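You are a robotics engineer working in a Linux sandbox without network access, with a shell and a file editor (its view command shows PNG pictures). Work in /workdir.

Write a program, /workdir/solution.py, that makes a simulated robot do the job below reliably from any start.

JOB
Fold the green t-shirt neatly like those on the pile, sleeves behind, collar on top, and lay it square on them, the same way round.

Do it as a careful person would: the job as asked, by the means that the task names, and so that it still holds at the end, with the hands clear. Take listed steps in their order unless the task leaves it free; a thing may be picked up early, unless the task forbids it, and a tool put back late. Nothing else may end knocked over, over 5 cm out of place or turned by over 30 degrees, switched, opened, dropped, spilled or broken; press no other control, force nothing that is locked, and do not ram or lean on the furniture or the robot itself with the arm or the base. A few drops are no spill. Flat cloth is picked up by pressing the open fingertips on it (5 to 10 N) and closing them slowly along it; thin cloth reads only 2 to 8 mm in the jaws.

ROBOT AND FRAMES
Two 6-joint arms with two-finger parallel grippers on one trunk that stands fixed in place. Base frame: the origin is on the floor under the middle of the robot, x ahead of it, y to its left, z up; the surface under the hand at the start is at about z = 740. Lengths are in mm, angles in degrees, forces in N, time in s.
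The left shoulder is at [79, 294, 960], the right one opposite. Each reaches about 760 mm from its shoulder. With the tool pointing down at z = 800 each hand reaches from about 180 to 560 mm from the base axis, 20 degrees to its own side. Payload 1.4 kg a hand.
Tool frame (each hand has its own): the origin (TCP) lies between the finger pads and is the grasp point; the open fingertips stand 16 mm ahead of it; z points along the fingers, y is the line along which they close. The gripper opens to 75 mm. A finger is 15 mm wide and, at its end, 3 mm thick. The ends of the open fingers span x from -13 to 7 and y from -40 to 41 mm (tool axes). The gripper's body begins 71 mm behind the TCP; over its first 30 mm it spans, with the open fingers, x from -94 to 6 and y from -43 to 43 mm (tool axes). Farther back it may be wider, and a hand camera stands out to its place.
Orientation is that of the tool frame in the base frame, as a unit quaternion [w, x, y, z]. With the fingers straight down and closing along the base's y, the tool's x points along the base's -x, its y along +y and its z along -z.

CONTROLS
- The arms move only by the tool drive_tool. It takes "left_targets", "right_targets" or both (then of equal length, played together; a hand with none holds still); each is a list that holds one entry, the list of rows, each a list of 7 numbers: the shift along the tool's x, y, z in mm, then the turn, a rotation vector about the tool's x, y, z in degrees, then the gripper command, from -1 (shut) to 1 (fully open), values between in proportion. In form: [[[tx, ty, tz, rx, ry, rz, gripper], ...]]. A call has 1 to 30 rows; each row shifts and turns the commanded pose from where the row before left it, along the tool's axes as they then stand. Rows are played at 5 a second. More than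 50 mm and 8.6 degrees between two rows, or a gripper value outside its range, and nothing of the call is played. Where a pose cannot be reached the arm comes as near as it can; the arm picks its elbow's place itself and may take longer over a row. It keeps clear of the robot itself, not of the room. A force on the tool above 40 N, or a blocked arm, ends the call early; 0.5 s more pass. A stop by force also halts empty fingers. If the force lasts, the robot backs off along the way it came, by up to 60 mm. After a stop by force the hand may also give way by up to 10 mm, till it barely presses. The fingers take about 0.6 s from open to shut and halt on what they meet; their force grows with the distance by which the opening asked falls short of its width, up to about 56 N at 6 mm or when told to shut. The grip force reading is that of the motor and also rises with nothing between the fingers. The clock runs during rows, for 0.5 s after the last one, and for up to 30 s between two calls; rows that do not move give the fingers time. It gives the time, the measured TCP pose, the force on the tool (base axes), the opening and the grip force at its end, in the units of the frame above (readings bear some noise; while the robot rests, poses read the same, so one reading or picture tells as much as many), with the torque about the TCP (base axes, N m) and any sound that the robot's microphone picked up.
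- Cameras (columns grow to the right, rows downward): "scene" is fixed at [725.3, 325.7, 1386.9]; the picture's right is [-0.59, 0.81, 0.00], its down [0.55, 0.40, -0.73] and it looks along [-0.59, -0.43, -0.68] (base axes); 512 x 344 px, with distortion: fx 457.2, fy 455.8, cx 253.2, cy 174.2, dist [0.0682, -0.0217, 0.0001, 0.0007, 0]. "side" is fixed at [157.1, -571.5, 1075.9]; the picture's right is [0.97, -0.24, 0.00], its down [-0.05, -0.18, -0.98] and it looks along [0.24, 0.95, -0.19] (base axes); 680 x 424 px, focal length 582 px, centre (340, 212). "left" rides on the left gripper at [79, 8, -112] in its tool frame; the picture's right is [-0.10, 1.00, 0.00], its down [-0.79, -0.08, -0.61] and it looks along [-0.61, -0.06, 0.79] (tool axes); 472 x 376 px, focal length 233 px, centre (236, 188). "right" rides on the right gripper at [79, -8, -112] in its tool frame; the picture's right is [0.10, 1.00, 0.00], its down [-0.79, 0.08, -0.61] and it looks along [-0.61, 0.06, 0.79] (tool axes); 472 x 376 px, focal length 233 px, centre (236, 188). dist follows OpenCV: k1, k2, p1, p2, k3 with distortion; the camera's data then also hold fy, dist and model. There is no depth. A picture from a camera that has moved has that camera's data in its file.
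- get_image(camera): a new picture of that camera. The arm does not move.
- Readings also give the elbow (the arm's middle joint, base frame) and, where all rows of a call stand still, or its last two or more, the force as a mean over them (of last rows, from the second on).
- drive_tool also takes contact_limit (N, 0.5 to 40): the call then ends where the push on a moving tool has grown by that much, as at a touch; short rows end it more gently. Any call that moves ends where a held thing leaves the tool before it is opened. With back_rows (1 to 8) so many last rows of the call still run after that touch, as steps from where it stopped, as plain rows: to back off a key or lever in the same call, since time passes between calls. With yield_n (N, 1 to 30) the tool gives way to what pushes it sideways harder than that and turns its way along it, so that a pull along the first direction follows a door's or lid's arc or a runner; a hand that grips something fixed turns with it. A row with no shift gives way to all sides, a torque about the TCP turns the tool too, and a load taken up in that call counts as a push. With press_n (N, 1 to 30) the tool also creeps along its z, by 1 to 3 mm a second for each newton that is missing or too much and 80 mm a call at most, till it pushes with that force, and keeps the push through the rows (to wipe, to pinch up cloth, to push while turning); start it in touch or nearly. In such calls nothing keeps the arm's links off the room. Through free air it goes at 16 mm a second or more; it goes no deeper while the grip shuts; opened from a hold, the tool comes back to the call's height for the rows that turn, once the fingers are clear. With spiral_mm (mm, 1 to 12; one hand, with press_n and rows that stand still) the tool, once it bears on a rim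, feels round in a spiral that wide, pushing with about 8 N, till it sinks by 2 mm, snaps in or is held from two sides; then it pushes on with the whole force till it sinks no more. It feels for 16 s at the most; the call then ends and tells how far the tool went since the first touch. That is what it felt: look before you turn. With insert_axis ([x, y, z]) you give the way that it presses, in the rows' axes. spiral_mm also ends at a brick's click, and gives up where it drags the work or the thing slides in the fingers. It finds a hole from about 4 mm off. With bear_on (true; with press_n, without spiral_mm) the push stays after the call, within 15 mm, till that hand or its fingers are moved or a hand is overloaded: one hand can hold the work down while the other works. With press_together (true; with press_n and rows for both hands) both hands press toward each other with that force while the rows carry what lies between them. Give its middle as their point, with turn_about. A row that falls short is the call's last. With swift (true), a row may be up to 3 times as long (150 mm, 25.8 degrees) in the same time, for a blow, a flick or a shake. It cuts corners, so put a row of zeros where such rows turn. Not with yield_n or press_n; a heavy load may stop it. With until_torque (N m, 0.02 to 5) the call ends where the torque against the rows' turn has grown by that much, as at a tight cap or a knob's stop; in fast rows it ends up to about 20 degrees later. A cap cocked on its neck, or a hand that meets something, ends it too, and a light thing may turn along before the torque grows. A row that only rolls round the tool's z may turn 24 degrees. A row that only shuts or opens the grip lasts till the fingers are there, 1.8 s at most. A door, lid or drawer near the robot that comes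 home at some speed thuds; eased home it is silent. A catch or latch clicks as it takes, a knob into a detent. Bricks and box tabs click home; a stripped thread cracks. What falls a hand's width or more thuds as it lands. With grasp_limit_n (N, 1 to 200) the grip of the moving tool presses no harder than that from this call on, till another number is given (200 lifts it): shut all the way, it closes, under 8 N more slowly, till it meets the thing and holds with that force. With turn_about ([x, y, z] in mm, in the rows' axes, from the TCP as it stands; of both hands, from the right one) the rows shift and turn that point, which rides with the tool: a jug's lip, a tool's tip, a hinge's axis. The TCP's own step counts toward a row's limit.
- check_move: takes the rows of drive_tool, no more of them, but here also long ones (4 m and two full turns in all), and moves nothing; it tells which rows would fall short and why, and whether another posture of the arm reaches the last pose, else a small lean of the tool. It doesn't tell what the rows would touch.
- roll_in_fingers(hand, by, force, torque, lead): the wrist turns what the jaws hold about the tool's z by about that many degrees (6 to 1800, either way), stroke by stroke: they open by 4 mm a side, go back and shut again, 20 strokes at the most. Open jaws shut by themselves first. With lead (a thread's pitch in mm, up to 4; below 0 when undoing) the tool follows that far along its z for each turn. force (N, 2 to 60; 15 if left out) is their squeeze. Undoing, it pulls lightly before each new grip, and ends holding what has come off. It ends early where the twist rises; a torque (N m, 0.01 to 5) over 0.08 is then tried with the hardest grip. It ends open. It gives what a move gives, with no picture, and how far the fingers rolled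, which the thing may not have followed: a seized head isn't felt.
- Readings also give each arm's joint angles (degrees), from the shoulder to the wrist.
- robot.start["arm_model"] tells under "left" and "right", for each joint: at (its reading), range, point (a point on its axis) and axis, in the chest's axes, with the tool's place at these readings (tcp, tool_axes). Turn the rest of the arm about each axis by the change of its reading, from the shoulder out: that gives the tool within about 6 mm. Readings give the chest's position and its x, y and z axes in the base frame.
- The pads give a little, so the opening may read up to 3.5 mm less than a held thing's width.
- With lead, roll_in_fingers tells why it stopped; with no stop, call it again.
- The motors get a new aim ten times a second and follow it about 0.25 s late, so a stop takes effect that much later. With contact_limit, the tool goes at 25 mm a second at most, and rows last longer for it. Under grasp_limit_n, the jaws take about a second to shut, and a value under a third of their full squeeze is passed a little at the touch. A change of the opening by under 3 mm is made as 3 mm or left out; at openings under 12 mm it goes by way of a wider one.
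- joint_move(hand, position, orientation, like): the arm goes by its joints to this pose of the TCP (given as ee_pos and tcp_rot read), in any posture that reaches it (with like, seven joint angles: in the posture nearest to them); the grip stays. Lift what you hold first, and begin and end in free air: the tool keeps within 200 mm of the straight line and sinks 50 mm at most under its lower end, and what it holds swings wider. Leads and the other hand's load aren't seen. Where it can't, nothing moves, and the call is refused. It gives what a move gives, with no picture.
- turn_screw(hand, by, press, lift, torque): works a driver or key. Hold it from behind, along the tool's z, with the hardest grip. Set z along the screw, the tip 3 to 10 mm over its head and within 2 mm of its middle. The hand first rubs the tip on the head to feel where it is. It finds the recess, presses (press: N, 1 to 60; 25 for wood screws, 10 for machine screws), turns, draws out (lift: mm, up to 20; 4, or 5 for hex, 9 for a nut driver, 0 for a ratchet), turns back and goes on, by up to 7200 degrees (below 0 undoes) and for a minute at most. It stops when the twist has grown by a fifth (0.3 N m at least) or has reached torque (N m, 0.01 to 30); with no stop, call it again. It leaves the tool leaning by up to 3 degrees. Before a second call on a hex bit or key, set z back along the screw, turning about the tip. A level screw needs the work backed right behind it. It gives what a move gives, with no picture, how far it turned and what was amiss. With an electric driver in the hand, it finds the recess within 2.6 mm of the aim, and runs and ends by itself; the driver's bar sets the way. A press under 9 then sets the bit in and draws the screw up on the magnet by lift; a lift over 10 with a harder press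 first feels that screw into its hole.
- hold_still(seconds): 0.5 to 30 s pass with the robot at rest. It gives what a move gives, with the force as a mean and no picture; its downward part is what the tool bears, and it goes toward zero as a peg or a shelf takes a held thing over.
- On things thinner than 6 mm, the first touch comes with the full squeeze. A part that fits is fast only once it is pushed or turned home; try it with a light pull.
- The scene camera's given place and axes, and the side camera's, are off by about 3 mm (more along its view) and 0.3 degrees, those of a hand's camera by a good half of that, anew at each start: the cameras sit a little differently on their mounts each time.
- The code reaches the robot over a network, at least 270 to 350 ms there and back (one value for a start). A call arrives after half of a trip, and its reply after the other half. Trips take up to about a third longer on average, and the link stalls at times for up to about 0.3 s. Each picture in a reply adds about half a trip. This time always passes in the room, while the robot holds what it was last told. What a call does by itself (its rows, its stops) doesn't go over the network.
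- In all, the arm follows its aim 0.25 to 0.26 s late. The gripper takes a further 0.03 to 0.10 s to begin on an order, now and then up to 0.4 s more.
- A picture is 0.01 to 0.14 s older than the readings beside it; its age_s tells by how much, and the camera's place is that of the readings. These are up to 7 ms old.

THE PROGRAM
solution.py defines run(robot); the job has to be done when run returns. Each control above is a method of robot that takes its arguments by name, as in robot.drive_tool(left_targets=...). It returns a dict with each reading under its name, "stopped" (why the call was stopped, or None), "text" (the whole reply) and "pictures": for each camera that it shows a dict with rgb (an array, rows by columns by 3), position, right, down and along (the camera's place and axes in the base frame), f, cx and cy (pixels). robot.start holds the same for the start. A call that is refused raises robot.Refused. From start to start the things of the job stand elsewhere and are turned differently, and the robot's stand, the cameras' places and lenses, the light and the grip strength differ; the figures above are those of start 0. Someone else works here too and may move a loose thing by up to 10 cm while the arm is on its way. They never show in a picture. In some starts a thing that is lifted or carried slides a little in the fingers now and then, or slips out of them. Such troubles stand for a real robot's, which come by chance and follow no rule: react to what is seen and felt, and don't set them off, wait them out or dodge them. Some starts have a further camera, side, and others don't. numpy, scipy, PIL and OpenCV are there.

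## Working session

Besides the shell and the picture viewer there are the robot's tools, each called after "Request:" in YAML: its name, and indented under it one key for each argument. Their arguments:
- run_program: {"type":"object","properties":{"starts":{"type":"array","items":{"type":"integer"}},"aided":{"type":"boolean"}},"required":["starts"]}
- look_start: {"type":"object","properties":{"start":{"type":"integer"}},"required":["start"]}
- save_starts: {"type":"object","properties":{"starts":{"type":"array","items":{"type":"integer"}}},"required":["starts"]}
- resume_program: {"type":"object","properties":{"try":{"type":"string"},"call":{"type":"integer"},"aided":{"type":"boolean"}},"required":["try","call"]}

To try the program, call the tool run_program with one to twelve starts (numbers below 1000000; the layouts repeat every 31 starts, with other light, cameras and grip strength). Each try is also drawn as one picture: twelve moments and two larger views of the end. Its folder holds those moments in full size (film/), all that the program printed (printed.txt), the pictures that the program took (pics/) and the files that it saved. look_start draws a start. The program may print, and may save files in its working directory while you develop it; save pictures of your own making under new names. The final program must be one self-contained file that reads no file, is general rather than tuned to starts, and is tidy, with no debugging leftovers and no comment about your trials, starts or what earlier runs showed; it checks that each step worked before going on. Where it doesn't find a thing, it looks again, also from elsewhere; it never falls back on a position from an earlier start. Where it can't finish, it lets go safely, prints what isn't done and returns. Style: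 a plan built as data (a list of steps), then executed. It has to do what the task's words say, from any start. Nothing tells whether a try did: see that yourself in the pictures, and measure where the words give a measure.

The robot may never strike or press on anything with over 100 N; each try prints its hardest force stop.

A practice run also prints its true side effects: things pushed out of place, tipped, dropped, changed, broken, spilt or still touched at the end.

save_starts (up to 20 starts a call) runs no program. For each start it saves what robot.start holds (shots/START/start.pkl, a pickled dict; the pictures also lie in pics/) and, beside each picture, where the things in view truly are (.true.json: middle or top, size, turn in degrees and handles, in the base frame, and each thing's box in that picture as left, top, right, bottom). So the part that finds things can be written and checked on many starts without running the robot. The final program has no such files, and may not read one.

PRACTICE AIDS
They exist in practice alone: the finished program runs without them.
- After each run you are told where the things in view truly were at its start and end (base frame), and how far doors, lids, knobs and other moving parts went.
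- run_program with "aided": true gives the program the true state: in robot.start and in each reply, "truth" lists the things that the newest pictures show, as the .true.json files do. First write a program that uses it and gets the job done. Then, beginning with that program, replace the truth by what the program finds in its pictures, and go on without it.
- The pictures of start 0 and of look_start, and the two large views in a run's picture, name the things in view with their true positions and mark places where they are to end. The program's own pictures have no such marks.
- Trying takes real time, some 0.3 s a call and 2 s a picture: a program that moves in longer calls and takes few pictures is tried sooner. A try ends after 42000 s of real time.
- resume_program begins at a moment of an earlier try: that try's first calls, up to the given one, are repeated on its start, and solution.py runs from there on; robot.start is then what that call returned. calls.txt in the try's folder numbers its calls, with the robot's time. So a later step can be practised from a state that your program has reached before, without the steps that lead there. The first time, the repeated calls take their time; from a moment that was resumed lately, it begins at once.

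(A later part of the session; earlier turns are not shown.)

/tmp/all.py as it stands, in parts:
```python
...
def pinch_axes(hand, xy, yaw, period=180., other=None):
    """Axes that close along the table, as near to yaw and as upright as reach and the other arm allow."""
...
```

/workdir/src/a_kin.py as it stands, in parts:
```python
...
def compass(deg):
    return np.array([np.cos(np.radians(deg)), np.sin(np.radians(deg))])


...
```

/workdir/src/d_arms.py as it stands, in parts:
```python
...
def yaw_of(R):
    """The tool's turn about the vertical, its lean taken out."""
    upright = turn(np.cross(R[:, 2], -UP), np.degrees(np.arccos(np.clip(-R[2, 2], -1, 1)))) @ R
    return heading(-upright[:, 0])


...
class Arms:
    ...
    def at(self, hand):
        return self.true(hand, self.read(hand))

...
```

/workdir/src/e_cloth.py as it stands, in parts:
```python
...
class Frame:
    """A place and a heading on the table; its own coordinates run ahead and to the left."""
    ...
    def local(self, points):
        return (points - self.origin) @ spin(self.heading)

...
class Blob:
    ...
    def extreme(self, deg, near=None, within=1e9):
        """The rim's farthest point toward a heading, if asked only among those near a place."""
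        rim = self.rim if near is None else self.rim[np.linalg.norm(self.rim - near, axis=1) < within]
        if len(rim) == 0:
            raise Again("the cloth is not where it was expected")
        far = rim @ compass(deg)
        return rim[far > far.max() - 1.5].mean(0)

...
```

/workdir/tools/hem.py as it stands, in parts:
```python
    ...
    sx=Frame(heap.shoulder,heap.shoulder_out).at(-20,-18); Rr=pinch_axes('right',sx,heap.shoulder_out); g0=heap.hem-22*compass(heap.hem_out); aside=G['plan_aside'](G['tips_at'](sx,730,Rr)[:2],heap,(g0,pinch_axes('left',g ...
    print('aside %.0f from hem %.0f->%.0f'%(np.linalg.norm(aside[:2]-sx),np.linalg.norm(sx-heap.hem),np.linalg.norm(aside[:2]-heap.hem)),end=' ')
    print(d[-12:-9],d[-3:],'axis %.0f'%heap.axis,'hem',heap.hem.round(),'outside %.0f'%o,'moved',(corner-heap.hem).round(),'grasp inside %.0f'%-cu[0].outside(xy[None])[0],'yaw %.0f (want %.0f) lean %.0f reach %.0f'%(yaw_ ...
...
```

View /workdir/v/c.png

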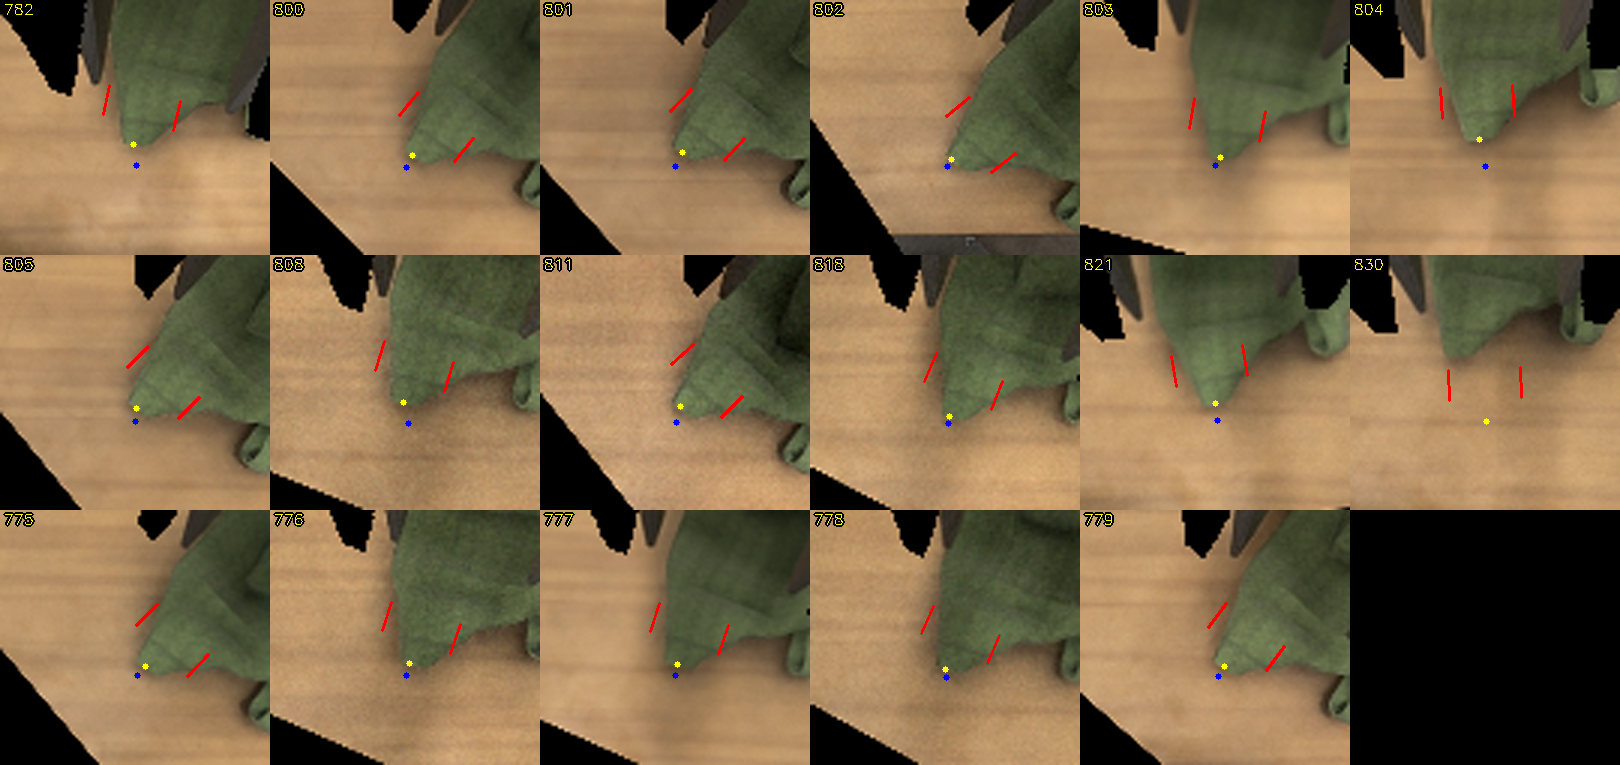

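View /workdir/v/d.png

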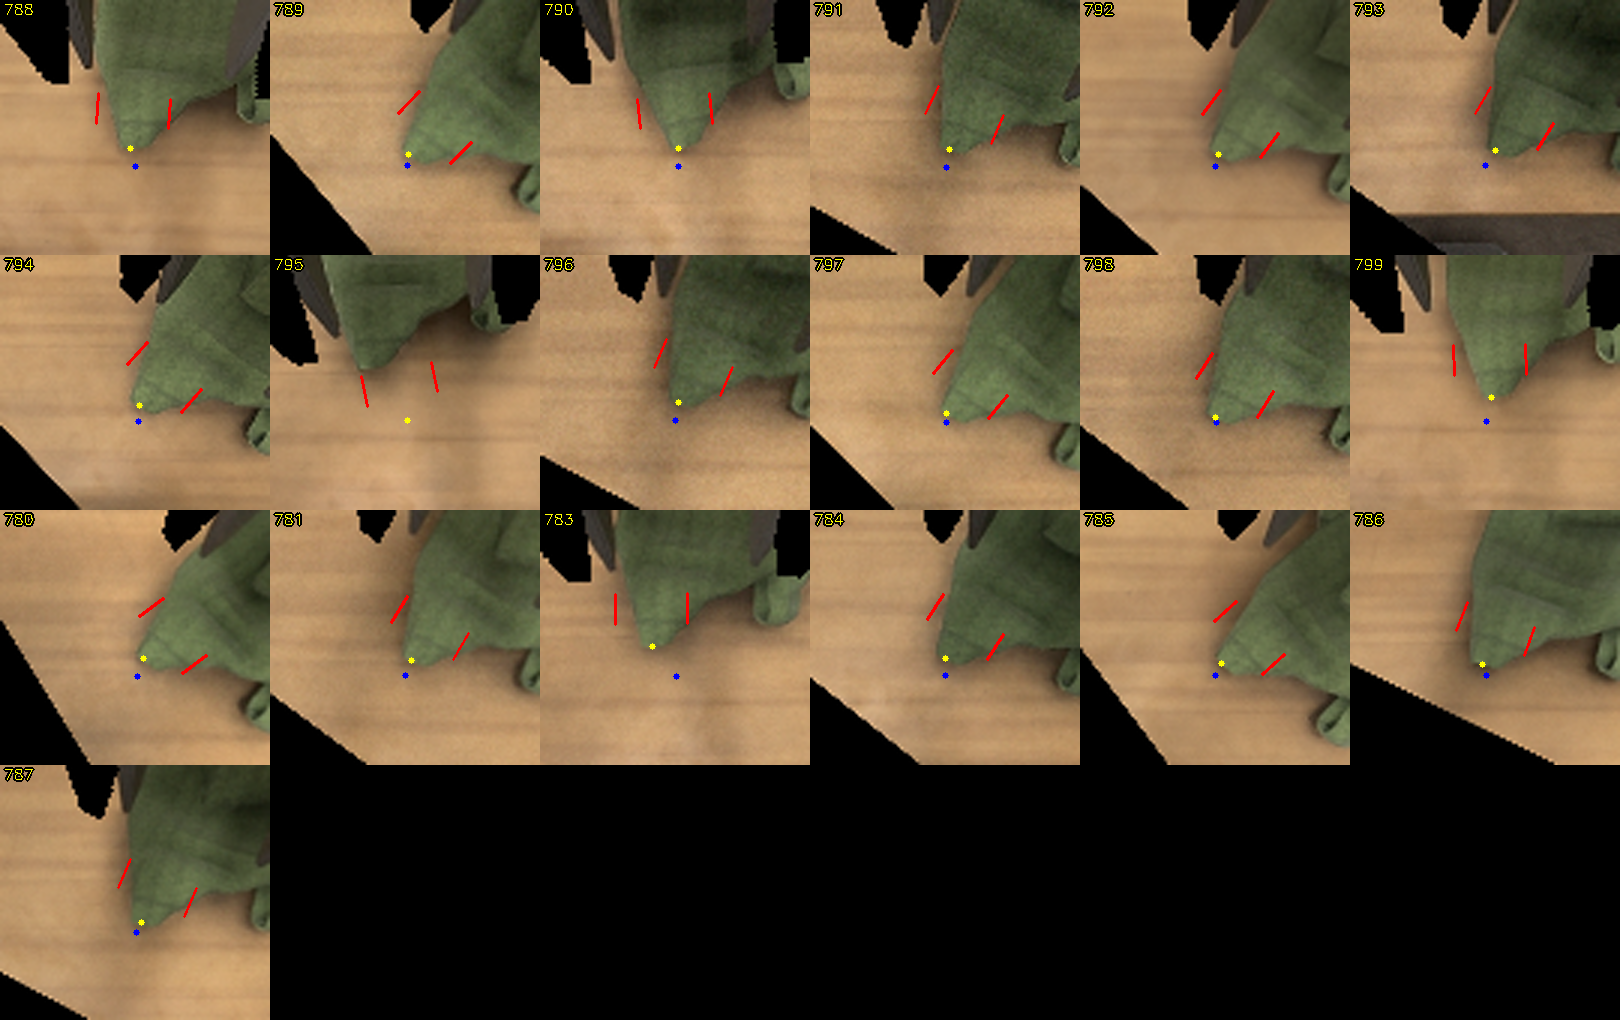

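```bash
cd /workdir && cat src/d_arms.py && sed -n 1,50p src/a_kin.py && cat src/dev.py
```

```text
# ---------------------------------------------------------------- moving

# Outer points of the gripper's body and camera (tool axes), and the leans that a carrying hand may take.
BODY = np.array([(100, 0, -112), (85, 0, -90), (-94, 50, -71), (-94, -50, -71), (6, 50, -71), (6, -50, -71),
                 (-44, 70, -110), (-44, -70, -110), (-90, 0, -200), (0, 0, -240)], float)
LEANS = np.array([(a, b, 0) for a in np.arange(-96, 97, 8.) for b in np.arange(-96, 97, 8.) if np.hypot(a, b) < 97])
LEANING = Rot.from_rotvec(LEANS, degrees=True).as_matrix()
GIVES = np.array([0, 12, -12, 25, -25, 45, -45, 80, -80])       # by which its yaw may give way
ARMS_APART = 156.           # the least distance between the two arms' middle lines


def slack(hand, p, R):
    """How comfortably the arm takes this pose, clear of table and stand; below zero it cannot."""
    q, spare = ik(hand, p, R)
    wrist = np.asarray(p, float) - R @ WRIST_TO_TCP - shoulder(hand)
    body = np.asarray(p, float)[..., None, :] + BODY @ np.swapaxes(R, -1, -2)
    over_stand = np.maximum(body[..., 0] - STAND[0], body[..., 2] - STAND[1] - 55)
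    room = np.minimum(body[..., 2] - TABLE_Z, over_stand).min(-1) - 10
    return np.min([spare / 2, (q - LOW).min(-1), (HIGH - q).min(-1), 110 - np.abs(q[..., 0]), room / 2,
                   np.hypot(wrist[..., 0], wrist[..., 1]) / 4 - 20], axis=0)


def crowding(distance):
    """The cost of the arms coming this near to each other."""
    return 2 * excess(ARMS_APART + 6 - distance) + .8 * excess(ARMS_APART + 26 - distance)


def steer(hand, R, points, yaws, others=None, slant=0., arms=None):
    """Tool axes along a path of the fingertips, as upright and as steady as reach allows. Where the other hand
    carries too, the cloth's line between them keeps the direction in the fingers that it had when pinched at this
    slant. arms: the other arm's skeleton at each point, to keep clear of."""
    last, cost, trail = R[None], np.zeros(1), []
    for k, (p, yaw) in enumerate(zip(points, yaws)):
        tools = np.concatenate([LEANING @ tool(yaw + give) for give in GIVES])
        own = (np.add.outer(.8 * np.abs(GIVES), np.linalg.norm(LEANS, axis=1) / 3).ravel()
               + 4 * excess(6 - slack(hand, p - TIP * tools[..., 2], tools)) ** 2)
        if others is not None:
            line, span = unit(others[k] - p), np.linalg.norm(others[k] - p)
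            askew = np.degrees(np.arccos(np.clip(tools @ (line @ tool(yaw, slant)) @ line, -1, 1)))
            own += askew * 150 / span + 3 * excess(tools @ [-44, 0, -80 - TIP] @ line - (span - ARMS_APART) / 2)
        best = np.argsort(own)[:700]
        tools, own = tools[best], own[best]
        if arms is not None:
            own = own + crowding(clearance(hand, p - TIP * tools[..., 2], tools, arms[k]))
        swing = np.degrees(np.arccos(np.clip((tools.reshape(-1, 9) @ last.reshape(-1, 9).T - 1) / 2, -1, 1)))
        total = cost + swing ** 2 / 8
        trail.append((tools, total.argmin(1)))
        last, cost = tools, total.min(1) + own
    k, axes = int(cost.argmin()), []
    for tools, before in trail[::-1]:
        axes.append(tools[k])
        k = before[k]
    return axes[::-1]


def yaw_of(R):
    """The tool's turn about the vertical, its lean taken out."""
    upright = turn(np.cross(R[:, 2], -UP), np.degrees(np.arccos(np.clip(-R[2, 2], -1, 1)))) @ R
    return heading(-upright[:, 0])


def blend(a, b, share):
    """The pose part of the way from a to b."""
    r = rotvec(a[1].T @ b[1])
    return a[0] + share * (b[0] - a[0]), a[1] @ turn(r, share * np.linalg.norm(r))


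class Arms:
    """Drives both arms in true base coordinates, through the rig's calibration."""

    def __init__(self, robot, rig):
        self.robot, self.rig, self.reply = robot, rig, robot.start
        self.sent = {h: self.read(h) for h in HANDS}
        self.grip = {h: 1. for h in HANDS}
        self.slant = {h: 0. for h in HANDS}
        self.short, self.adrift = 0., set()

    def read(self, hand):
        return np.array(self.reply[hand + "_ee_pos"], float), quat(self.reply[hand + "_tcp_rot"])

    def true(self, hand, pose):
        return fk(hand, self.rig.true_joints(hand, ik(hand, *pose)[0]))

    def at(self, hand):
        return self.true(hand, self.read(hand))

    def aim(self, hand):
        return self.true(hand, self.sent[hand])

    def gap(self, hand):
        return float(self.reply[hand + "_finger_gap"])

    def command(self, hand, p, R):
        q = self.rig.read_joints(hand, ik(hand, p, R)[0])
        return fk(hand, np.clip(q, LOW + [1, 1, 16, 1, 1, 1], HIGH - 1))

    def regain(self, hands):
        """After a move that ended early, the commanded pose is known only from the readings, and best in free air."""
        self.sent.update({h: self.read(h) for h in hands if h in self.adrift})

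    def play(self, paths, **options):
        """paths: for each hand a list of (commanded place, axes, grip), one a row. False if it ended early."""
        count = max(len(path) for path in paths.values())
        for first in range(0, count, 30):
            rows = {}
            for h, path in paths.items():
                rows[h + "_targets"] = [[]]
                for p, R, g in (path + [path[-1]] * (count - len(path)))[first:first + 30]:
                    p0, R0 = self.sent[h]
                    rows[h + "_targets"][0].append([float(v) for v in (*R0.T @ (p - p0), *rotvec(R0.T @ R), g)])
                    self.sent[h], self.grip[h] = (p, R), g
            self.reply = self.robot.drive_tool(**rows, **options)
            if self.reply["stopped"] or "out of reach" in self.reply["text"]:
                self.adrift.update(paths)
                self.regain(paths)
                self.short = max(np.linalg.norm(self.sent[h][0] - path[-1][0]) for h, path in paths.items())
                return False
        return True

    @staticmethod
    def cut(starts, between, step, angle):
        """Cuts a move into as few rows as keep every hand within a row's limits."""
        def size(a, b):
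            return max(max(np.linalg.norm(b[h][0] - a[h][0]) / step,
                           np.linalg.norm(rotvec(a[h][1].T @ b[h][1])) / angle) for h in starts)

        shares = np.linspace(0, 1, 9)
        fine = [starts] + [{h: between(h, t) for h in starts} for t in shares[1:]]
        length = np.cumsum([0] + [size(a, b) + 1e-6 for a, b in zip(fine, fine[1:])])
        rows, last = [], starts
        for t in np.interp(np.linspace(0, length[-1], int(1.02 * length[-1]) + 2)[1:], length, shares):
            row = {h: between(h, t) for h in starts}
            parts = int(size(last, row) / 1.03) + 1
            rows += [{h: (*blend(last[h], row[h], (i + 1) / parts), row[h][2]) for h in starts} for i in range(parts)]
            last = row
        return {h: [row[h] for row in rows] for h in starts}

    def route(self, ways, step):
        """ways: for each hand equally many waypoints (true place, axes, grip or None)."""
        paths = {h: [] for h in ways}
        last = {h: (*self.aim(h), self.grip[h]) for h in ways}
        for k in range(len(next(iter(ways.values())))):
            goal = {h: (np.asarray(w[k][0], float), w[k][1], last[h][2] if w[k][2] is None else w[k][2])
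                    for h, w in ways.items()}

            def between(h, t):
                return (*self.command(h, *blend(last[h], goal[h], t)), goal[h][2])

            starts = {h: paths[h][-1] if paths[h] else self.sent[h] for h in ways}
            for h, rows in self.cut(starts, between, step, 8.2).items():
                paths[h] += rows
            last = goal
        return paths

    def move(self, ways, step=45.):
        return self.play(self.route(ways, step))

    def carry(self, tracks, step=45., grip=None, avoid=None):
        """tracks: for each hand equally many places (x, y, z) of the fingertips, each with a new yaw as a fourth
        number if it turns. A hand that goes alone keeps clear of the other arm, as it stands or as given."""
        marks = {}
        for h, track in tracks.items():
            p, R = self.aim(h)
            out = heading(p - shoulder(h))
            marks[h] = [np.r_[p + TIP * R[:, 2], out + wrap(yaw_of(R) - out)]]
            for w in track:
                marks[h].append(np.r_[w, marks[h][-1][3]][:4])
        legs = np.max([np.linalg.norm(np.diff(m, axis=0) * [1, 1, 1, step / 8], axis=1) for m in marks.values()], 0)
        counts = np.ceil(legs / (2 * step) + 1e-6).astype(int)
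        fine = {h: np.vstack([np.linspace(a, b, n + 1)[1:] for a, b, n in zip(m, m[1:], counts)])
                for h, m in marks.items()}
        ways = {}
        for h in list(fine) if len(fine) == 1 else ["left", "right", "left"]:
            f, o = fine[h], OTHER[h]
            if o in fine:
                others, arms = fine[o][:, :3], [skeleton(o, p, R) for p, R, _ in ways[o]] if o in ways else None
            else:
                others, arms = None, [skeleton(o, *self.aim(o)) if avoid is None else avoid] * len(f)
            axes = steer(h, self.aim(h)[1], f[:, :3], f[:, 3], others, self.slant[h], arms)
            ways[h] = [(w[:3] - TIP * R[:, 2], R, grip) for w, R in zip(f, axes)]
        return self.move(ways, step * 1.05)

    def posture(self, goals, grip=1.):
        """Goes by the joints to the given readings."""
        self.regain(goals)
        now = {h: ik(h, *self.sent[h])[0] for h in goals}
        rows = self.cut({h: self.sent[h] for h in goals},
                        lambda h, t: (*fk(h, now[h] + t * (np.array(goals[h]) - now[h])), grip), 80., 18.)
        done = self.play(rows, swift=True)
        self.regain(goals)
        self.adrift -= set(goals)
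        return done

    def look(self, camera):
        return self.rig.view(camera, self.robot.get_image(camera=camera)["pictures"][camera])
"""Folds the green t-shirt and lays it on the pile.

The heap is hung up by one side and laid out face up. Lifted by a line across its middle, the hem falls behind;
lifted by the right fold line, that flap and sleeve fall behind. The left flap is trailed onto the pile and the rest
is folded over it. For that both hands have to reach the pile, so it is slid nearer and afterwards pushed back.
"""
import copy

import cv2
import numpy as np
from scipy import ndimage as ndi
from scipy.spatial import cKDTree
from scipy.spatial.transform import Rotation as Rot

# ---------------------------------------------------------------- the robot's geometry

HANDS = ("left", "right")
SIGN = {"left": 1.0, "right": -1.0}
OTHER = {"left": "right", "right": "left"}
LOW = np.array([-148., -88., 2., -88., 2., -118.])
HIGH = np.array([173., 118., 175., 88., 178., 118.])
WRIST_TO_TCP = np.array([44., 0., 166.3])
TIP = 16.                        # the fingertips stand this far ahead of the TCP
TABLE_Z = 740.
STAND = (170., 800., 430.)       # the robot's own stand: front, underside, half width
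UP = np.array([0., 0., 1.])


class Trouble(Exception):
    """A step has gone wrong; the text says how."""


class Again(Trouble):
    """Nothing is spoilt, but the step has to start over from a new look."""


def unit(v):
    v = np.asarray(v, float)
    return v / max(np.linalg.norm(v), 1e-9)


def excess(value):
    return np.clip(value, 0, None)


def heading(v):
    return float(np.degrees(np.arctan2(v[1], v[0])))


def compass(deg):


# ---- development tracer
import os, re, time, glob, pickle, signal, traceback
class Watchdog(BaseException): pass
def _bark(*a): raise Watchdog()
DRY = os.getcwd().startswith('/tmp/dry'); _T0 = time.time(); WALL = 14000; LAST = 99; FIRST = None; SNAP = True; BEFORE = True
START = int((re.findall(r'start(\d+)', os.getcwd()) or [-1])[-1])
np.set_printoptions(precision=1, suppress=True, linewidth=200)
_log = open('log.txt', 'a'); _calls = [0]; _n = [0]; STEP = ['']; NOTE = []; TRUTH = {}
def log(*a): print(*a, file=_log, flush=True)
def note(*a): log('#', *a); NOTE.append(' '.join(map(str, a)))
def rnd(x): return np.round(np.asarray(x, float)).astype(int).tolist()
class Counting:
    def __init__(s, r): s._r = r; s.start = r.start; s.Refused = r.Refused
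    def __getattr__(s, k):
        f = getattr(s._r, k)
        def g(**kw):
            if time.time() - _T0 > WALL: raise Watchdog()
            _calls[0] += 1; r = f(**kw); s.clock = r.get('clock', getattr(s, 'clock', 0))
            if k == 'get_image':
                for t in r.get('truth') or []:
                    key = t['name'] + ('' if 'own_corners' in t else str(round(t['centre'][2] / 20)))
                    if TRUTH.get(key) != {a: b for a, b in t.items() if a != 'box'}: TRUTH[key] = {a: b for a, b in t.items() if a != 'box'}; open('truth.txt', 'a').write(repr((_calls[0], STEP[0], key, TRUTH[key])) + '\n')
            return r
        return g
Arms.force = lambda self, hand: np.array(self.reply[hand + "_ft_force"], float)
_play = Arms.play
def _traced(self, paths, **kw):
    n = max(map(len, paths.values())); g = lambda h, i: (paths[h][min(i, len(paths[h]) - 1)] if h in paths else self.sent[h])[:2]
    c = min(float(clearance('left', *g('left', i), skeleton('right', *g('right', i)))) for i in range(n)); sl = min(float(slack(h, *w[:2])) for h in paths for w in paths[h])
    low = min(w[0][2] for p in paths.values() for w in p); x = min(w[0][0] for p in paths.values() for w in p)
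    self0 = {h: self.sent[h][0][2] for h in paths}
    t = time.time(); want = {h: p[-1] for h, p in paths.items()}; ok = _play(self, paths, **kw)
    odd = [l for l in self.reply['text'].split('\n') if l and not l.startswith(('left_', 'right_', 'chest', 'clock')) and 'joints allow' not in l and not l.startswith('stops so far')]
    log('c%d %.0fs r%.0f n%d' % (_calls[0], self.reply['clock'], time.time() - t, n), [o[:130] for o in odd] or '', 'NEAR %d' % c if c < 152 else '', 'SLACK %.0f' % sl if sl < -.5 else '', 'LOWX %d' % x if x < 228 and low < 900 else '', 'DIP %d' % low if kw.get('swift') and low < min(min(self0[h], want[h][0][2]) for h in paths) - 5 and low < 900 else '',
        *['| %s %s l%d e%s F%s g%.1f' % (h[0], rnd(self.at(h)[0]), np.degrees(np.arccos(-self.at(h)[1][2, 2])), rnd(self.read(h)[0] - want[h][0]), rnd(self.force(h)), self.gap(h)) for h in paths] if low < 1000 or not kw.get('swift') else [])
    if odd and not DRY: NOTE.append('c%d %s' % (_calls[0], odd[0][:70]))
    return ok
Arms.play = _traced
_haul = Hands.haul
def _snapped(self, tracks, *a, **k):
    try: _haul(self, tracks, *a, **k)
    finally:
        if SNAP and not DRY and len(tracks) == 2 and (self.at('left')[0][2] > 1060 or STEP[0] == 'fold_sides' and (self.at('left')[0][1] < -150 or self.at('left')[0][2] > 1000)):
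            for cam in ('scene', 'side')[:1 + (STEP[0] == 'fold_sides')]:
                try: cv2.imwrite('snap%03d_%s_%s.png' % (_calls[0], STEP[0], cam), np.asarray(self.robot.get_image(camera=cam)['pictures'][cam]['rgb'])[..., 2::-1])
                except self.robot.Refused: pass
Hands.haul = _snapped
def paint(views, z=TABLE_Z + 3):
    T = TopView; rows, cols = np.indices(T.SHAPE, dtype=np.float32); grid = np.stack([T.X0 - T.CELL * rows, T.Y0 - T.CELL * cols, np.full_like(rows, z)], -1)
    colour = np.zeros(T.SHAPE + (3,), np.float32); total = np.zeros(T.SHAPE, np.float32)
    for v in views:
        uv = v.project(grid); w, g, y = v.classes(); inner = cv2.distanceTransform(np.pad(np.uint8(v.unblocked()), 1), cv2.DIST_L2, 3)[1:-1, 1:-1]
        L = cv2.remap(np.dstack([w | g | y, np.minimum(inner / 10, 1)]).astype(np.float32), uv, None, cv2.INTER_LINEAR)
        ray = grid - np.float32(v.pose[0]); far = np.linalg.norm(ray, axis=-1); weight = L[..., 1] * (np.abs(ray[..., 2]) / far) ** 6 * (2.2 * v.f[0] / far) ** 2
        level = np.median(v.rgb[w], axis=0) if w.sum() > 500 else np.median(v.rgb, axis=(0, 1))
        rgb = cv2.remap(v.rgb, uv, None, cv2.INTER_CUBIC) * np.float32([190, 150, 105] / (level + 1))
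        sharp = np.float32(weight ** 6 * (.02 + ndi.maximum_filter(L[..., 0], 9)) ** 3); colour += rgb * sharp[..., None]; total += sharp
    return np.ascontiguousarray(np.uint8(np.clip(colour / (total[..., None] + 1e-30), 0, 255))[..., ::-1])
_pictures = Job.pictures; _pending = []
def flush(job):
    for name, V in _pending:
        z = job.pile_z if name.endswith(('fold_sides', 'smooth', 'return_pile')) else TABLE_Z + 3
        cv2.imwrite(name + '.png', paint(V, z)); top = TopView(V, job.rig.table, z)
        np.savez_compressed(name, cloth=top.cloth, print=top.print, seen=top.seen, calls=[v.call for v in V])
    _pending.clear()
def _kept(self, postures):
    V = _pictures(self, postures)
    if len(V) < 18 and not DRY:
        _pending.append(('top%02d_%s' % (_n[0], STEP[0]), V)); _n[0] += 1
    return V
Job.pictures = _kept
_look = Arms.look
def _numbered(self, cam): v = _look(self, cam); v.call = _calls[0]; return v
Arms.look = _numbered
def inspect(job, tag):
    h, p = job.hands, job.pile
    for name, hand, azs in (('L', 'left', (-75, -60, -45)), ('R', 'right', (75, 60, 45, 30))):
        C = [(p.origin - d * compass(az), z, tool(az + flip, lean, az)) for az in azs for d, z in ((300, 880), (260, 900)) for flip, lean in ((180, 75), (0, 48))]
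        c = next((c for c in C if c[0][0] > 245 and min(slack(hand, *tips_at(c[0], c[1] + dz, c[2])[:2]) for dz in (0, 70)) > 3), None)
        if c is None: continue
        h.park(*HANDS); h.hover({hand: (c[0], c[2])}, 1., c[1] + 70); h.move({hand: [tips_at(*c)]}); v = h.look(hand); h.move({hand: [tips_at(c[0], c[1] + 70, c[2])]})
        if not DRY: cv2.imwrite('insp_%s_%s.png' % (tag, name), v.rgb[..., ::-1])
    h.park(*HANDS)
def packet():
    if DRY or 'green t-shirt' not in TRUTH: return ''
    hi, sh = TRUTH['folded green t-shirt38'], TRUTH['green t-shirt']; F = Frame(hi['centre'][:2], hi['yaw'] + 90)
    c = F.local(np.array(sh['corners'])[:, :2]); c = c[np.argsort(np.arctan2(c[:, 1], c[:, 0]))]
    return ('top%.0f %s n%s' % (sh['top_z'], rnd(c), rnd(F.local(np.array(sh['neck'][:2]))))).replace(', ', ',')
def brief(o): return '%s %.0f L%.0f W%.0f neck%.0f fill%.2f' % (rnd(o.origin), o.heading, o.length, o.width, o.neck, o.fill)
def watch(cls, name, tell):
    f = getattr(cls, name)
    def g(self, *a, **k):
        r = f(self, *a, **k); tell(self, r, *a); return r
    g.__name__ = name; setattr(cls, name, g)
    for steps in (PLAN, RESTORING, LEAVING): steps[:] = [tuple(g if x is f else x for x in s) for s in steps]
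watch(Job, 'see_pile', lambda j, r: log('pile', brief(r)))
watch(Shirt, '__init__', lambda b, r, blob, lines: log('shirt', rnd(b.origin), '%.1f' % b.heading, 'n%d' % len(lines), 'neck', b.neck(), 'sides', [b.room(CREASE + 20, 0, d) for d in (-90, 90)], 'back', [b.room(0, l, 180) for l in (-SIDE, 0, SIDE)], 'front', [b.room(0, l, 0) for l in (-SIDE, -76, 0, 76, SIDE)]))
watch(Heap, '__init__', lambda h, r, blob: log('heap', rnd([h.tip, h.shoulder, h.hem]), round(h.axis), 'reach', round(reach('right', h.shoulder)), 'area', round(blob.area)))
watch(Hands, 'stretch', lambda h, r, *a: note('span', round(r)))
watch(Hands, 'pinch', lambda h, r, g, *a: log('pinched', [(k, rnd(v[0]), round(yaw_of(v[1])), rnd(h.tips(k)[:2] - v[0]), h.gap(k)) for k, v in g.items()]))
watch(Rig, 'fit', lambda g, r, *a: log('fit %.2f' % r, g.x))
_plan_push = plan_push
def plan_push(pile, home):
    r = _plan_push(pile, home)
    if r: log('push', r[0], r[1], 'e', round(r[2][0][0].local(r[2][0][1][:2])[0]), 'to', rnd(r[2][-1][0].origin), round(r[2][-1][0].heading), 'home', rnd(home.origin), round(home.heading))
    return r
_attempt = attempt
def attempt(job, action):
    def traced(j):
        try: return action(j)
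        except Trouble as e: note(action.__name__, type(e).__name__, e); raise
    if not action.__name__.startswith('see_'): STEP[0] = action.__name__; log('==', STEP[0])
    try: return _attempt(job, traced)
    finally: flush(job)
def pack(o): return (type(o).__name__, {k: pack(v) for k, v in o.__dict__.items()}) if isinstance(o, (Frame, Blob)) else o
def unpack(o):
    if isinstance(o, tuple) and o[0] in ('Frame', 'Oblong', 'Shirt', 'Blob'):
        r = object.__new__(globals()[o[0]]); r.__dict__.update({k: unpack(v) for k, v in o[1].items()}); return r
    return o
def save(job, k):
    h = job.hands
    pickle.dump(dict(k=k, call=_calls[0], clock=h.robot.clock, n=_n[0], rig=job.rig.__dict__, sent=h.sent, grip=h.grip, reply={k: v for k, v in h.reply.items() if k != 'pictures'},
                     job={k: pack(v) for k, v in job.__dict__.items() if k not in ('rig', 'hands', 'views')}), open('step%d.pkl' % k, 'wb'))
    pickle.dump(job.rig.__dict__, open('rig.pkl', 'wb')); log('CHECKPOINT', k, 'call', _calls[0], 'wall', int(time.time() - _T0))
def restore(robot):
    for f in sorted(glob.glob('/workdir/runs/*_start%d/step*.pkl' % START))[::-1]:
        s = pickle.load(open(f, 'rb'))
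        if -.25 < robot.start['clock'] - s['clock'] < 2.5: break
    else: raise SystemExit('no checkpoint')
    job = Job.__new__(Job); job.rig = Rig.__new__(Rig); job.rig.__dict__.update(s['rig']); robot.start = s['reply']; job.hands = Hands(robot, job.rig)
    job.hands.sent, job.hands.grip, job.views = s['sent'], s['grip'], None; job.__dict__.update({k: unpack(v) for k, v in s['job'].items()})
    _calls[0], _n[0] = s['call'], s['n']; robot.clock = s['clock']; log('resumed', f); return job, s['k']
def run(robot):
    try: signal.signal(signal.SIGPROF, _bark); signal.setitimer(signal.ITIMER_PROF, 500, 5)
    except Exception as e: log('no watchdog', e)
    try:
        robot = Counting(robot); job, first = restore(robot) if robot.start['clock'] > 1 else (Job(robot), 0)
        for k, step in list(enumerate(PLAN))[first:LAST]:
            ok = execute(job, [step])
            if not ok: execute(job, LEAVING)
            if step[1].__name__ == 'fold_sides' and job.half is None and BEFORE: job.see_pile(); flush(job); note(packet()); job.hands.park(*HANDS)
            if step[1].__name__ == 'smooth': inspect(job, 'a'); note(packet())
            if not ok: break
            save(job, k + 1)
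            if step[1].__name__ == 'smooth': note('stack', brief(job.pile))
            if step[1].__name__ == 'fold_across': note('staging', rnd(job.staging.origin), job.staging.heading)
        if LAST > len(PLAN):
            execute(job, RESTORING); execute(job, LEAVING)
        if job.home: note('home', rnd(job.pile.origin - job.home.origin), round(job.pile.heading - job.home.heading))
    except BaseException:
        log(traceback.format_exc()); print(traceback.format_exc()[-400:])
    finally:
        try: signal.setitimer(signal.ITIMER_PROF, 0)
        except Exception: pass
    log('wall', int(time.time() - _T0)); print('; '.join(NOTE)[-420:])
```

```bash
cd /workdir && python3 - <<'E'
import sys; sys.path.insert(0,'tools'); from sub import sub
sub('tools/hem.py',("    print('aside","""    Ra=G['steer']('right',Rr,[aside],[yaw_of(Rr)])[0]
    def room(q): g=q-22*compass(heap.hem_out); Rg=pinch_axes('left',g,heap.hem_out-180); return int(G['clearance']('right',aside-16*Ra[:,2],Ra,np.vstack([G['skeleton']('left',*G['tips_at'](g,740+dz,Rg)[:2]) for dz in (0,105)])))
    print([room(Frame(heap.hem,heap.hem_out).at(*m)) for m in ((0,0),(-20,0),(-45,-20),(-45,0),(-80,-20))],'area',int(cu[0].area),'new',Frame(heap.hem,heap.hem_out).local(cu[0].extreme(heap.hem_out,Frame(heap.hem,heap.hem_out).at(-30,-25),65)).round(),end=' ')
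    print('aside"""))
E
(python3 tools/hem.py v/c.png runs/058* runs/052_start77* > /tmp/h1.txt & python3 tools/hem.py v/d.png runs/057* runs/052_start78* > /tmp/h2.txt; wait); cat /tmp/h1.txt /tmp/h2.txt | sed 's/grasp inside.*//; s/from hem [0-9>-]*//'; sed -n 50,143p src/a_kin.py | grep -n -A16 "def skeleton"; cat tools/dry.py
```

```text
[198, 202, 217, 201, 203] area 17336 new [-13.  -5.] aside 271  058 782 axis 97 hem [225. -22.] outside 12 moved [14.  2.] 
[197, 178, 161, 154, 129] area 34208 new [-9. -2.] aside 173  058 800 axis 70 hem [323.  50.] outside 8 moved [ 8. -4.] 
[197, 186, 188, 188, 163] area 32196 new [-10.  -2.] aside 173  058 801 axis 68 hem [356. -19.] outside 9 moved [ 9. -5.] 
[186, 166, 140, 141, 105] area 34876 new [-5. -2.] aside 147  058 802 axis 59 hem [284.  81.] outside 4 moved [ 5. -3.] 
[183, 181, 197, 186, 198] area 33792 new [-6.  2.] aside 321  058 803 axis 100 hem [292. -98.] outside 5 moved [ 6. -3.] 
[201, 195, 210, 191, 201] area 29436 new [-18.  -3.] aside 273  058 804 axis 112 hem [298. -31.] outside 17 moved [18.  4.] 
[192, 175, 169, 171, 152] area 32700 new [-7. -6.] aside 147  058 805 axis 65 hem [352.  -9.] outside 6 moved [ 9. -1.] 
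[190, 180, 182, 167, 175] area 28744 new [-12.  -7.] aside 223  058 808 axis 93 hem [315. -25.] outside 12 moved [14.  3.] 
[181, 161, 141, 136, 108] area 32544 new [-9. -6.] aside 148  058 811 axis 63 hem [272. 104.] outside 8 moved [10. -2.] 
[195, 195, 187, 180, 153] area 28028 new [-5. -1.] aside 197  058 818 axis 87 hem [255.  39.] outside 3 moved [ 5. -1.] 
[189, 189, 202, 183, 192] area 28108 new [-12.   1.] aside 298  058 821 axis 119 hem [250.  -0.] outside 11 moved [12.  1.] 
[190, 190, 199, 182, 186] area 21240 new [-45. -16.] aside 273  058 830 axis 112 hem [252.  24.] outside 45 moved [0. 0.] 
[195, 175, 153, 151, 119] area 35492 new [-8.  0.] aside 148  052 775 axis 65 hem [293.  78.] outside 7 moved [ 6. -6.] 
[197, 186, 185, 172, 155] area 33668 new [-8. -1.] aside 223  052 776 axis 92 hem [287.  26.] outside 6 moved [ 8. -2.] 
[196, 185, 188, 174, 165] area 40524 new [-7. -1.] aside 197  052 777 axis 92 hem [289. -11.] outside 6 moved [ 7. -2.] 
[199, 188, 186, 173, 156] area 33116 new [-5. -3.] aside 198  052 778 axis 86 hem [308.   4.] outside 3 moved [5. 1.] 
[205, 206, 182, 182, 147] area 35560 new [-8. -0.] aside 147  052 779 axis 74 hem [240.  71.] outside 7 moved [ 6. -4.] 
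[190, 190, 197, 180, 182] area 26480 new [-12.  -4.] aside 247  057 788 axis 105 hem [248. -11.] outside 11 moved [12.  3.] 
[199, 180, 151, 156, 117] area 33868 new [-6. -4.] aside 122  057 789 axis 66 hem [245.  88.] outside 5 moved [ 7. -1.] 
[207, 207, 219, 201, 207] area 27808 new [-12.   1.] aside 273  057 790 axis 115 hem [248.  11.] outside 11 moved [12.  0.] 
[196, 186, 186, 173, 170] area 31736 new [-12.  -3.] aside 222  057 791 axis 86 hem [268. -28.] outside 10 moved [12. -2.] 
[193, 180, 188, 178, 167] area 29800 new [-8. -3.] aside 172  057 792 axis 73 hem [336. -19.] outside 7 moved [ 8. -2.] 
[196, 180, 162, 159, 128] area 33072 new [-12.   1.] aside 172  057 793 axis 80 hem [265.  41.] outside 10 moved [ 9. -7.] 
[182, 183, 161, 158, 127] area 27560 new [-9. -6.] aside 172  057 794 axis 69 hem [244.  99.] outside 8 moved [11. -1.] 
[190, 191, 205, 186, 199] area 22336 new [-40. -15.] aside 297  057 795 axis 122 hem [258. -24.] outside 40 moved [0. 0.] 
[199, 188, 183, 172, 153] area 31096 new [-12.  -2.] aside 197  057 796 axis 87 hem [289.  -3.] outside 10 moved [12. -3.] 
[201, 200, 175, 176, 140] area 30048 new [-5. -4.] aside 146  057 797 axis 71 hem [241.  26.] outside 4 moved [6. 0.] 
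[189, 190, 203, 189, 180] area 38780 new [-2. -3.] aside 172  057 798 axis 78 hem [336. -56.] outside 1 moved [3. 1.] 
[189, 190, 196, 180, 182] area 24344 new [-16.   3.] aside 273  057 799 axis 111 hem [258.  22.] outside 15 moved [16. -3.] 
[175, 155, 135, 130, 103] area 32868 new [-10.  -7.] aside 173  052 780 axis 57 hem [290. 101.] outside 10 moved [12. -4.] 
[192, 177, 156, 152, 123] area 33480 new [-11.  -2.] aside 172  052 781 axis 79 hem [281.  37.] outside 9 moved [10. -4.] 
[204, 205, 219, 200, 214] area 21108 new [-20. -15.] aside 346  052 783 axis 111 hem [250. -58.] outside 22 moved [20. 16.] 
[203, 189, 174, 171, 140] area 35292 new [-9. -7.] aside 172  052 784 axis 77 hem [256.  20.] outside 9 moved [12.  0.] 
[185, 165, 142, 141, 108] area 42820 new [-8. -3.] aside 122  052 785 axis 62 hem [317.  68.] outside 7 moved [ 8. -4.] 
[181, 182, 198, 184, 190] area 48560 new [-6. -5.] aside 173  052 786 axis 89 hem [367. -96.] outside 6 moved [8. 3.] 
[197, 197, 187, 182, 152] area 28164 new [-8.  1.] aside 197  052 787 axis 86 hem [253.  38.] outside 6 moved [ 7. -4.] 
76:def skeleton(hand, p, R):
77-    """Points along the arm, from the shoulder to the TCP, for a pose or for many sets of axes."""
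78-    q = ik(hand, p, R)[0]
79-    a2, a3, a4 = np.moveaxis(np.radians(np.cumsum(q[..., 1:4], -1)), -1, 0)
80-    out = 20 + np.cumsum([0 * a2, 264 * np.sin(a2), -60 * np.cos(a3), 245 * np.sin(a3), 74 * np.sin(a4)], 0)
81-    up = np.cumsum([0 * a2, 264 * np.cos(a2), 60 * np.sin(a3), 245 * np.cos(a3), 74 * np.cos(a4)], 0)
82-    c, s = compass(-SIGN[hand] * q[..., 0])
83-    arm = shoulder(hand) + np.stack([c * out, s * out, up], -1)
84-    joints = np.array([*arm, p + R @ [-44, 0, -80], p + 0 * R[..., 0]])
85-    return np.moveaxis(np.concatenate(np.linspace(joints[:-1], joints[1:], 6)), 0, -2)
86-
87-
88-def clearance(hand, p, R, other):
89-    """How near the arm comes to the other arm's skeleton."""
90-    return cKDTree(other).query(skeleton(hand, p, R))[0].min(-1)
91-
92-
"""dry.py layout... : runs the dev build of solution.py against a fake robot and a fake world"""
import sys,os,pickle,time,numpy as np,cv2,io,contextlib
from scipy.spatial.transform import Rotation as Rot
src=open('/workdir/solution.py').read();LAY=pickle.load(open('/workdir/layouts.pkl','rb'));S=pickle.load(open('/workdir/shapes.pkl','rb'))
HALF=np.array([(0,0),(130,0),(200,-50),(300,-40),(300,0),(350,150),(368,166),(338,200),(338,280),(368,314),(350,330),(300,460),(0,470)],float)
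BODY=lambda w:np.array([(-410,-232),(20,-235),(10,-290),(110,-320),(220,-240),(262,-74),(235,0),(200,w),(-400,w)],float)
LAY[19]['pile'][:]=[373,-344,1]
for n in map(int,sys.argv[1:]) if sys.argv[1:] else sorted(LAY):
    d=f'/tmp/dry/x_start{n}';os.makedirs(d,exist_ok=True);os.chdir(d);open('log.txt','w')
    G={'__name__':'sol'};exec(compile(src,'solution.py','exec'),G);L=LAY[n%31];spin=G['spin'];step=G['STEP']
    st=pickle.load(open(f'/workdir/shots/{n%31}/start.pkl','rb'));W=dict(shirt=L['heap'].copy(),pile=L['pile'].copy(),awake=0)
    class Fake:
        class Refused(Exception): pass
        start=dict(st);clock=0
        pose={h:(np.array(st[h+'_ee_pos'],float),G['quat'](st[h+'_tcp_rot'])) for h in G['HANDS']};gap={'left':75,'right':75}
        def reply(s,text=''):
            r=dict(s.start,clock=s.clock,stopped=None,text=text)
            for h,(p,R) in s.pose.items():
                q=Rot.from_matrix(R).as_quat();r[h+'_ee_pos']=list(p);r[h+'_tcp_rot']=[q[3],*q[:3]];r[h+'_finger_gap']=s.gap[h]
            return r
        def drive_tool(s,**k):
            m=3 if k.get('swift') else 1;was=dict(s.pose)
            for h in G['HANDS']:
                if h+'_targets' not in k: continue
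                rows=k[h+'_targets'][0];assert 1<=len(rows)<=30
                for r in rows:
                    assert np.linalg.norm(r[:3])<=50*m and np.linalg.norm(r[3:6])<=8.6*m and -1<=r[6]<=1,r
                    p,R=s.pose[h];s.pose[h]=(p+R@r[:3],R@Rot.from_rotvec(r[3:6],degrees=True).as_matrix());s.gap[h]=max(6,37.5*(1+r[6]))
            s.clock+=.2*len(rows)+.8
            if min(s.gap.values())<10: W['awake']+=.2*len(rows)+.8
            (p0,R0),(p1,R1)=was['right'],s.pose['right'];t0,t1=p0+16*R0[:,2],p1+16*R1[:,2]
            if step[0] in('fetch_pile','make_room') and max(t0[2],t1[2])<765: W['pile']+=[*(t1-t0)[:2],(G['yaw_of'](R1)-G['yaw_of'](R0))*.72];W['pile'][:2]-=(22*G['unit']((t1-t0)[:2])-[14,0])*(np.linalg.norm((t1-t0)[:2])>30)
            if step[0]=='return_pile' and max(t0[2],t1[2])<748: pass
            for h in [h for h in G['HANDS'] if step[0]=='return_pile' and h+'_targets' in k]:
                p,R=was[h]
                for r in k[h+'_targets'][0]:
                    p,R=p+R@r[:3],R@Rot.from_rotvec(r[3:6],degrees=True).as_matrix();t=p+16*R[:,2]
                    if t[2]>763: continue
                    for s_ in list((1,-1) if r[6]>0 else (0,0))*30:
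                        P=G['Frame'](W['pile'][:2],W['pile'][2]);a,l=P.local(t[:2]+s_*37*R[:2,1]);pen=min(150-l,2)
                        if pen>0: d=pen/(1+a*a/16000);W['pile']=np.r_[P.at(0,-d),P.heading-np.degrees(d*a/16000)]
            return s.reply()
        def hold_still(s,seconds): s.clock+=seconds;return s.reply()
        def get_image(s,camera): return dict(stopped=None,text='',clock=s.clock,pictures={camera:st['pictures'][camera]})
    def top(self,views,table,z=743):
        c=W['pile'];self.cloth=G['footprint'](c[:2]+S['pile']@spin(c[2]).T)
        if W['shirt'] is not None: self.cloth|=G['footprint'](W['shirt'])
        self.seen=np.ones_like(self.cloth);self.print=G['footprint'](G['Frame'](c[:2] if 'text' not in W else W['text'].at(52),0).box(50,100))
    G['TopView'].__init__=top
    G['Rig'].fit=lambda self,V:(self.x.__setitem__(slice(0,4),L['table']),.9)[1]
    G['read_lettering']=lambda v,sign,z:W['text'] if hasattr(v,'call') and W.get('hov')==v.call-1 or step[0] in('spread',) else None
    hov=G['Hands'].hover
    def hovered(s,*a,**k): hov(s,*a,**k);W['hov']=G['_calls'][0]
    G['Hands'].hover=hovered
    H=G['Hands'];span,tips,release,haul=H.span,H.tips,H.release,H.haul
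    H.span=lambda s:min(span(s),{'spread':556,'fold_across':412}.get(step[0],285))
    H.tips=lambda s,h:np.maximum(tips(s,h),[-1e9,-1e9,779 if step[0] in('fetch_pile','make_room') else 0])
    def hauled(s,tracks,*aa,**kk):
        a={h:s.tips(h)[:2] for h in tracks};haul(s,tracks,*aa,**kk)
        if step[0]=='draw_heap_near':
            sh=s.tips('right')[:2]-a['right'];ax=ax0=G['heading'](W['shirt'].mean(0)-a['right'])
            for _ in range(8): ax-=np.degrees(G['compass'](ax+90)@sh/8/350)
            W['shirt']=a['right']+sh+(W['shirt']-a['right'])@spin(ax-ax0).T
    def released(s,*hands,**k):
        m=(s.at('left')[0]+s.at('right')[0])[:2]/2;r=s.at('right')[0][:2];hd=G['heading'](m-r)-90;release(s,*hands,**k);W['awake']+=5
        F=G['Frame']
        if step[0]=='spread': W['text']=F(m+[-176,-93],-93.5);W['shirt']=W['text'].origin+BODY(200)@spin(-93.5).T
        if step[0]=='straighten': W['text']=F((r[0]+208,W['text'].origin[1]),-90);W['shirt']=W['text'].origin+BODY(238)@spin(-90).T
        if step[0]=='fold_across': W['shirt']=r+(HALF-[18,20])@spin(hd).T;W['text']=F(F(r,hd).at(77,220),hd)
        if step[0]=='fold_sides': W['shirt']=None;W['text']=F(F(W['pile'][:2],W['pile'][2]).at(-85),W['pile'][2])
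    wipe=H.wipe
    def wiped(s,*a):
        wipe(s,*a);W['text']=G['Frame']((s.tips('right')[0]+228,W['text'].origin[1]),-86);W['shirt']=W['text'].origin+BODY(238)@spin(-86).T
    H.haul,H.release,H.wipe=hauled,released,wiped
    t=time.time();f=Fake();o=io.StringIO()
    with contextlib.redirect_stdout(o): G['run'](f)
    flags=[];cur=''
    import re
    for l in open('log.txt'):
        if l.startswith('=='): cur=l[3:-1]
        flags+=['%s:%s %s'%(cur,l.split()[0],m) for m in re.findall(r'(?:NEAR|SLACK|LOWX|DIP) -?\d+',l)]
    flags=[x for x in flags if 'DIP 877' not in x and 'SLACK -1' != x[-8:]]
    print(n,'sim',round(f.clock),'awake',round(W['awake']),'cpu',round(time.time()-t),flags,re.sub(r'(span|A|stack) [^;]*;','',o.getvalue()).strip()[-330:],flush=True)
```

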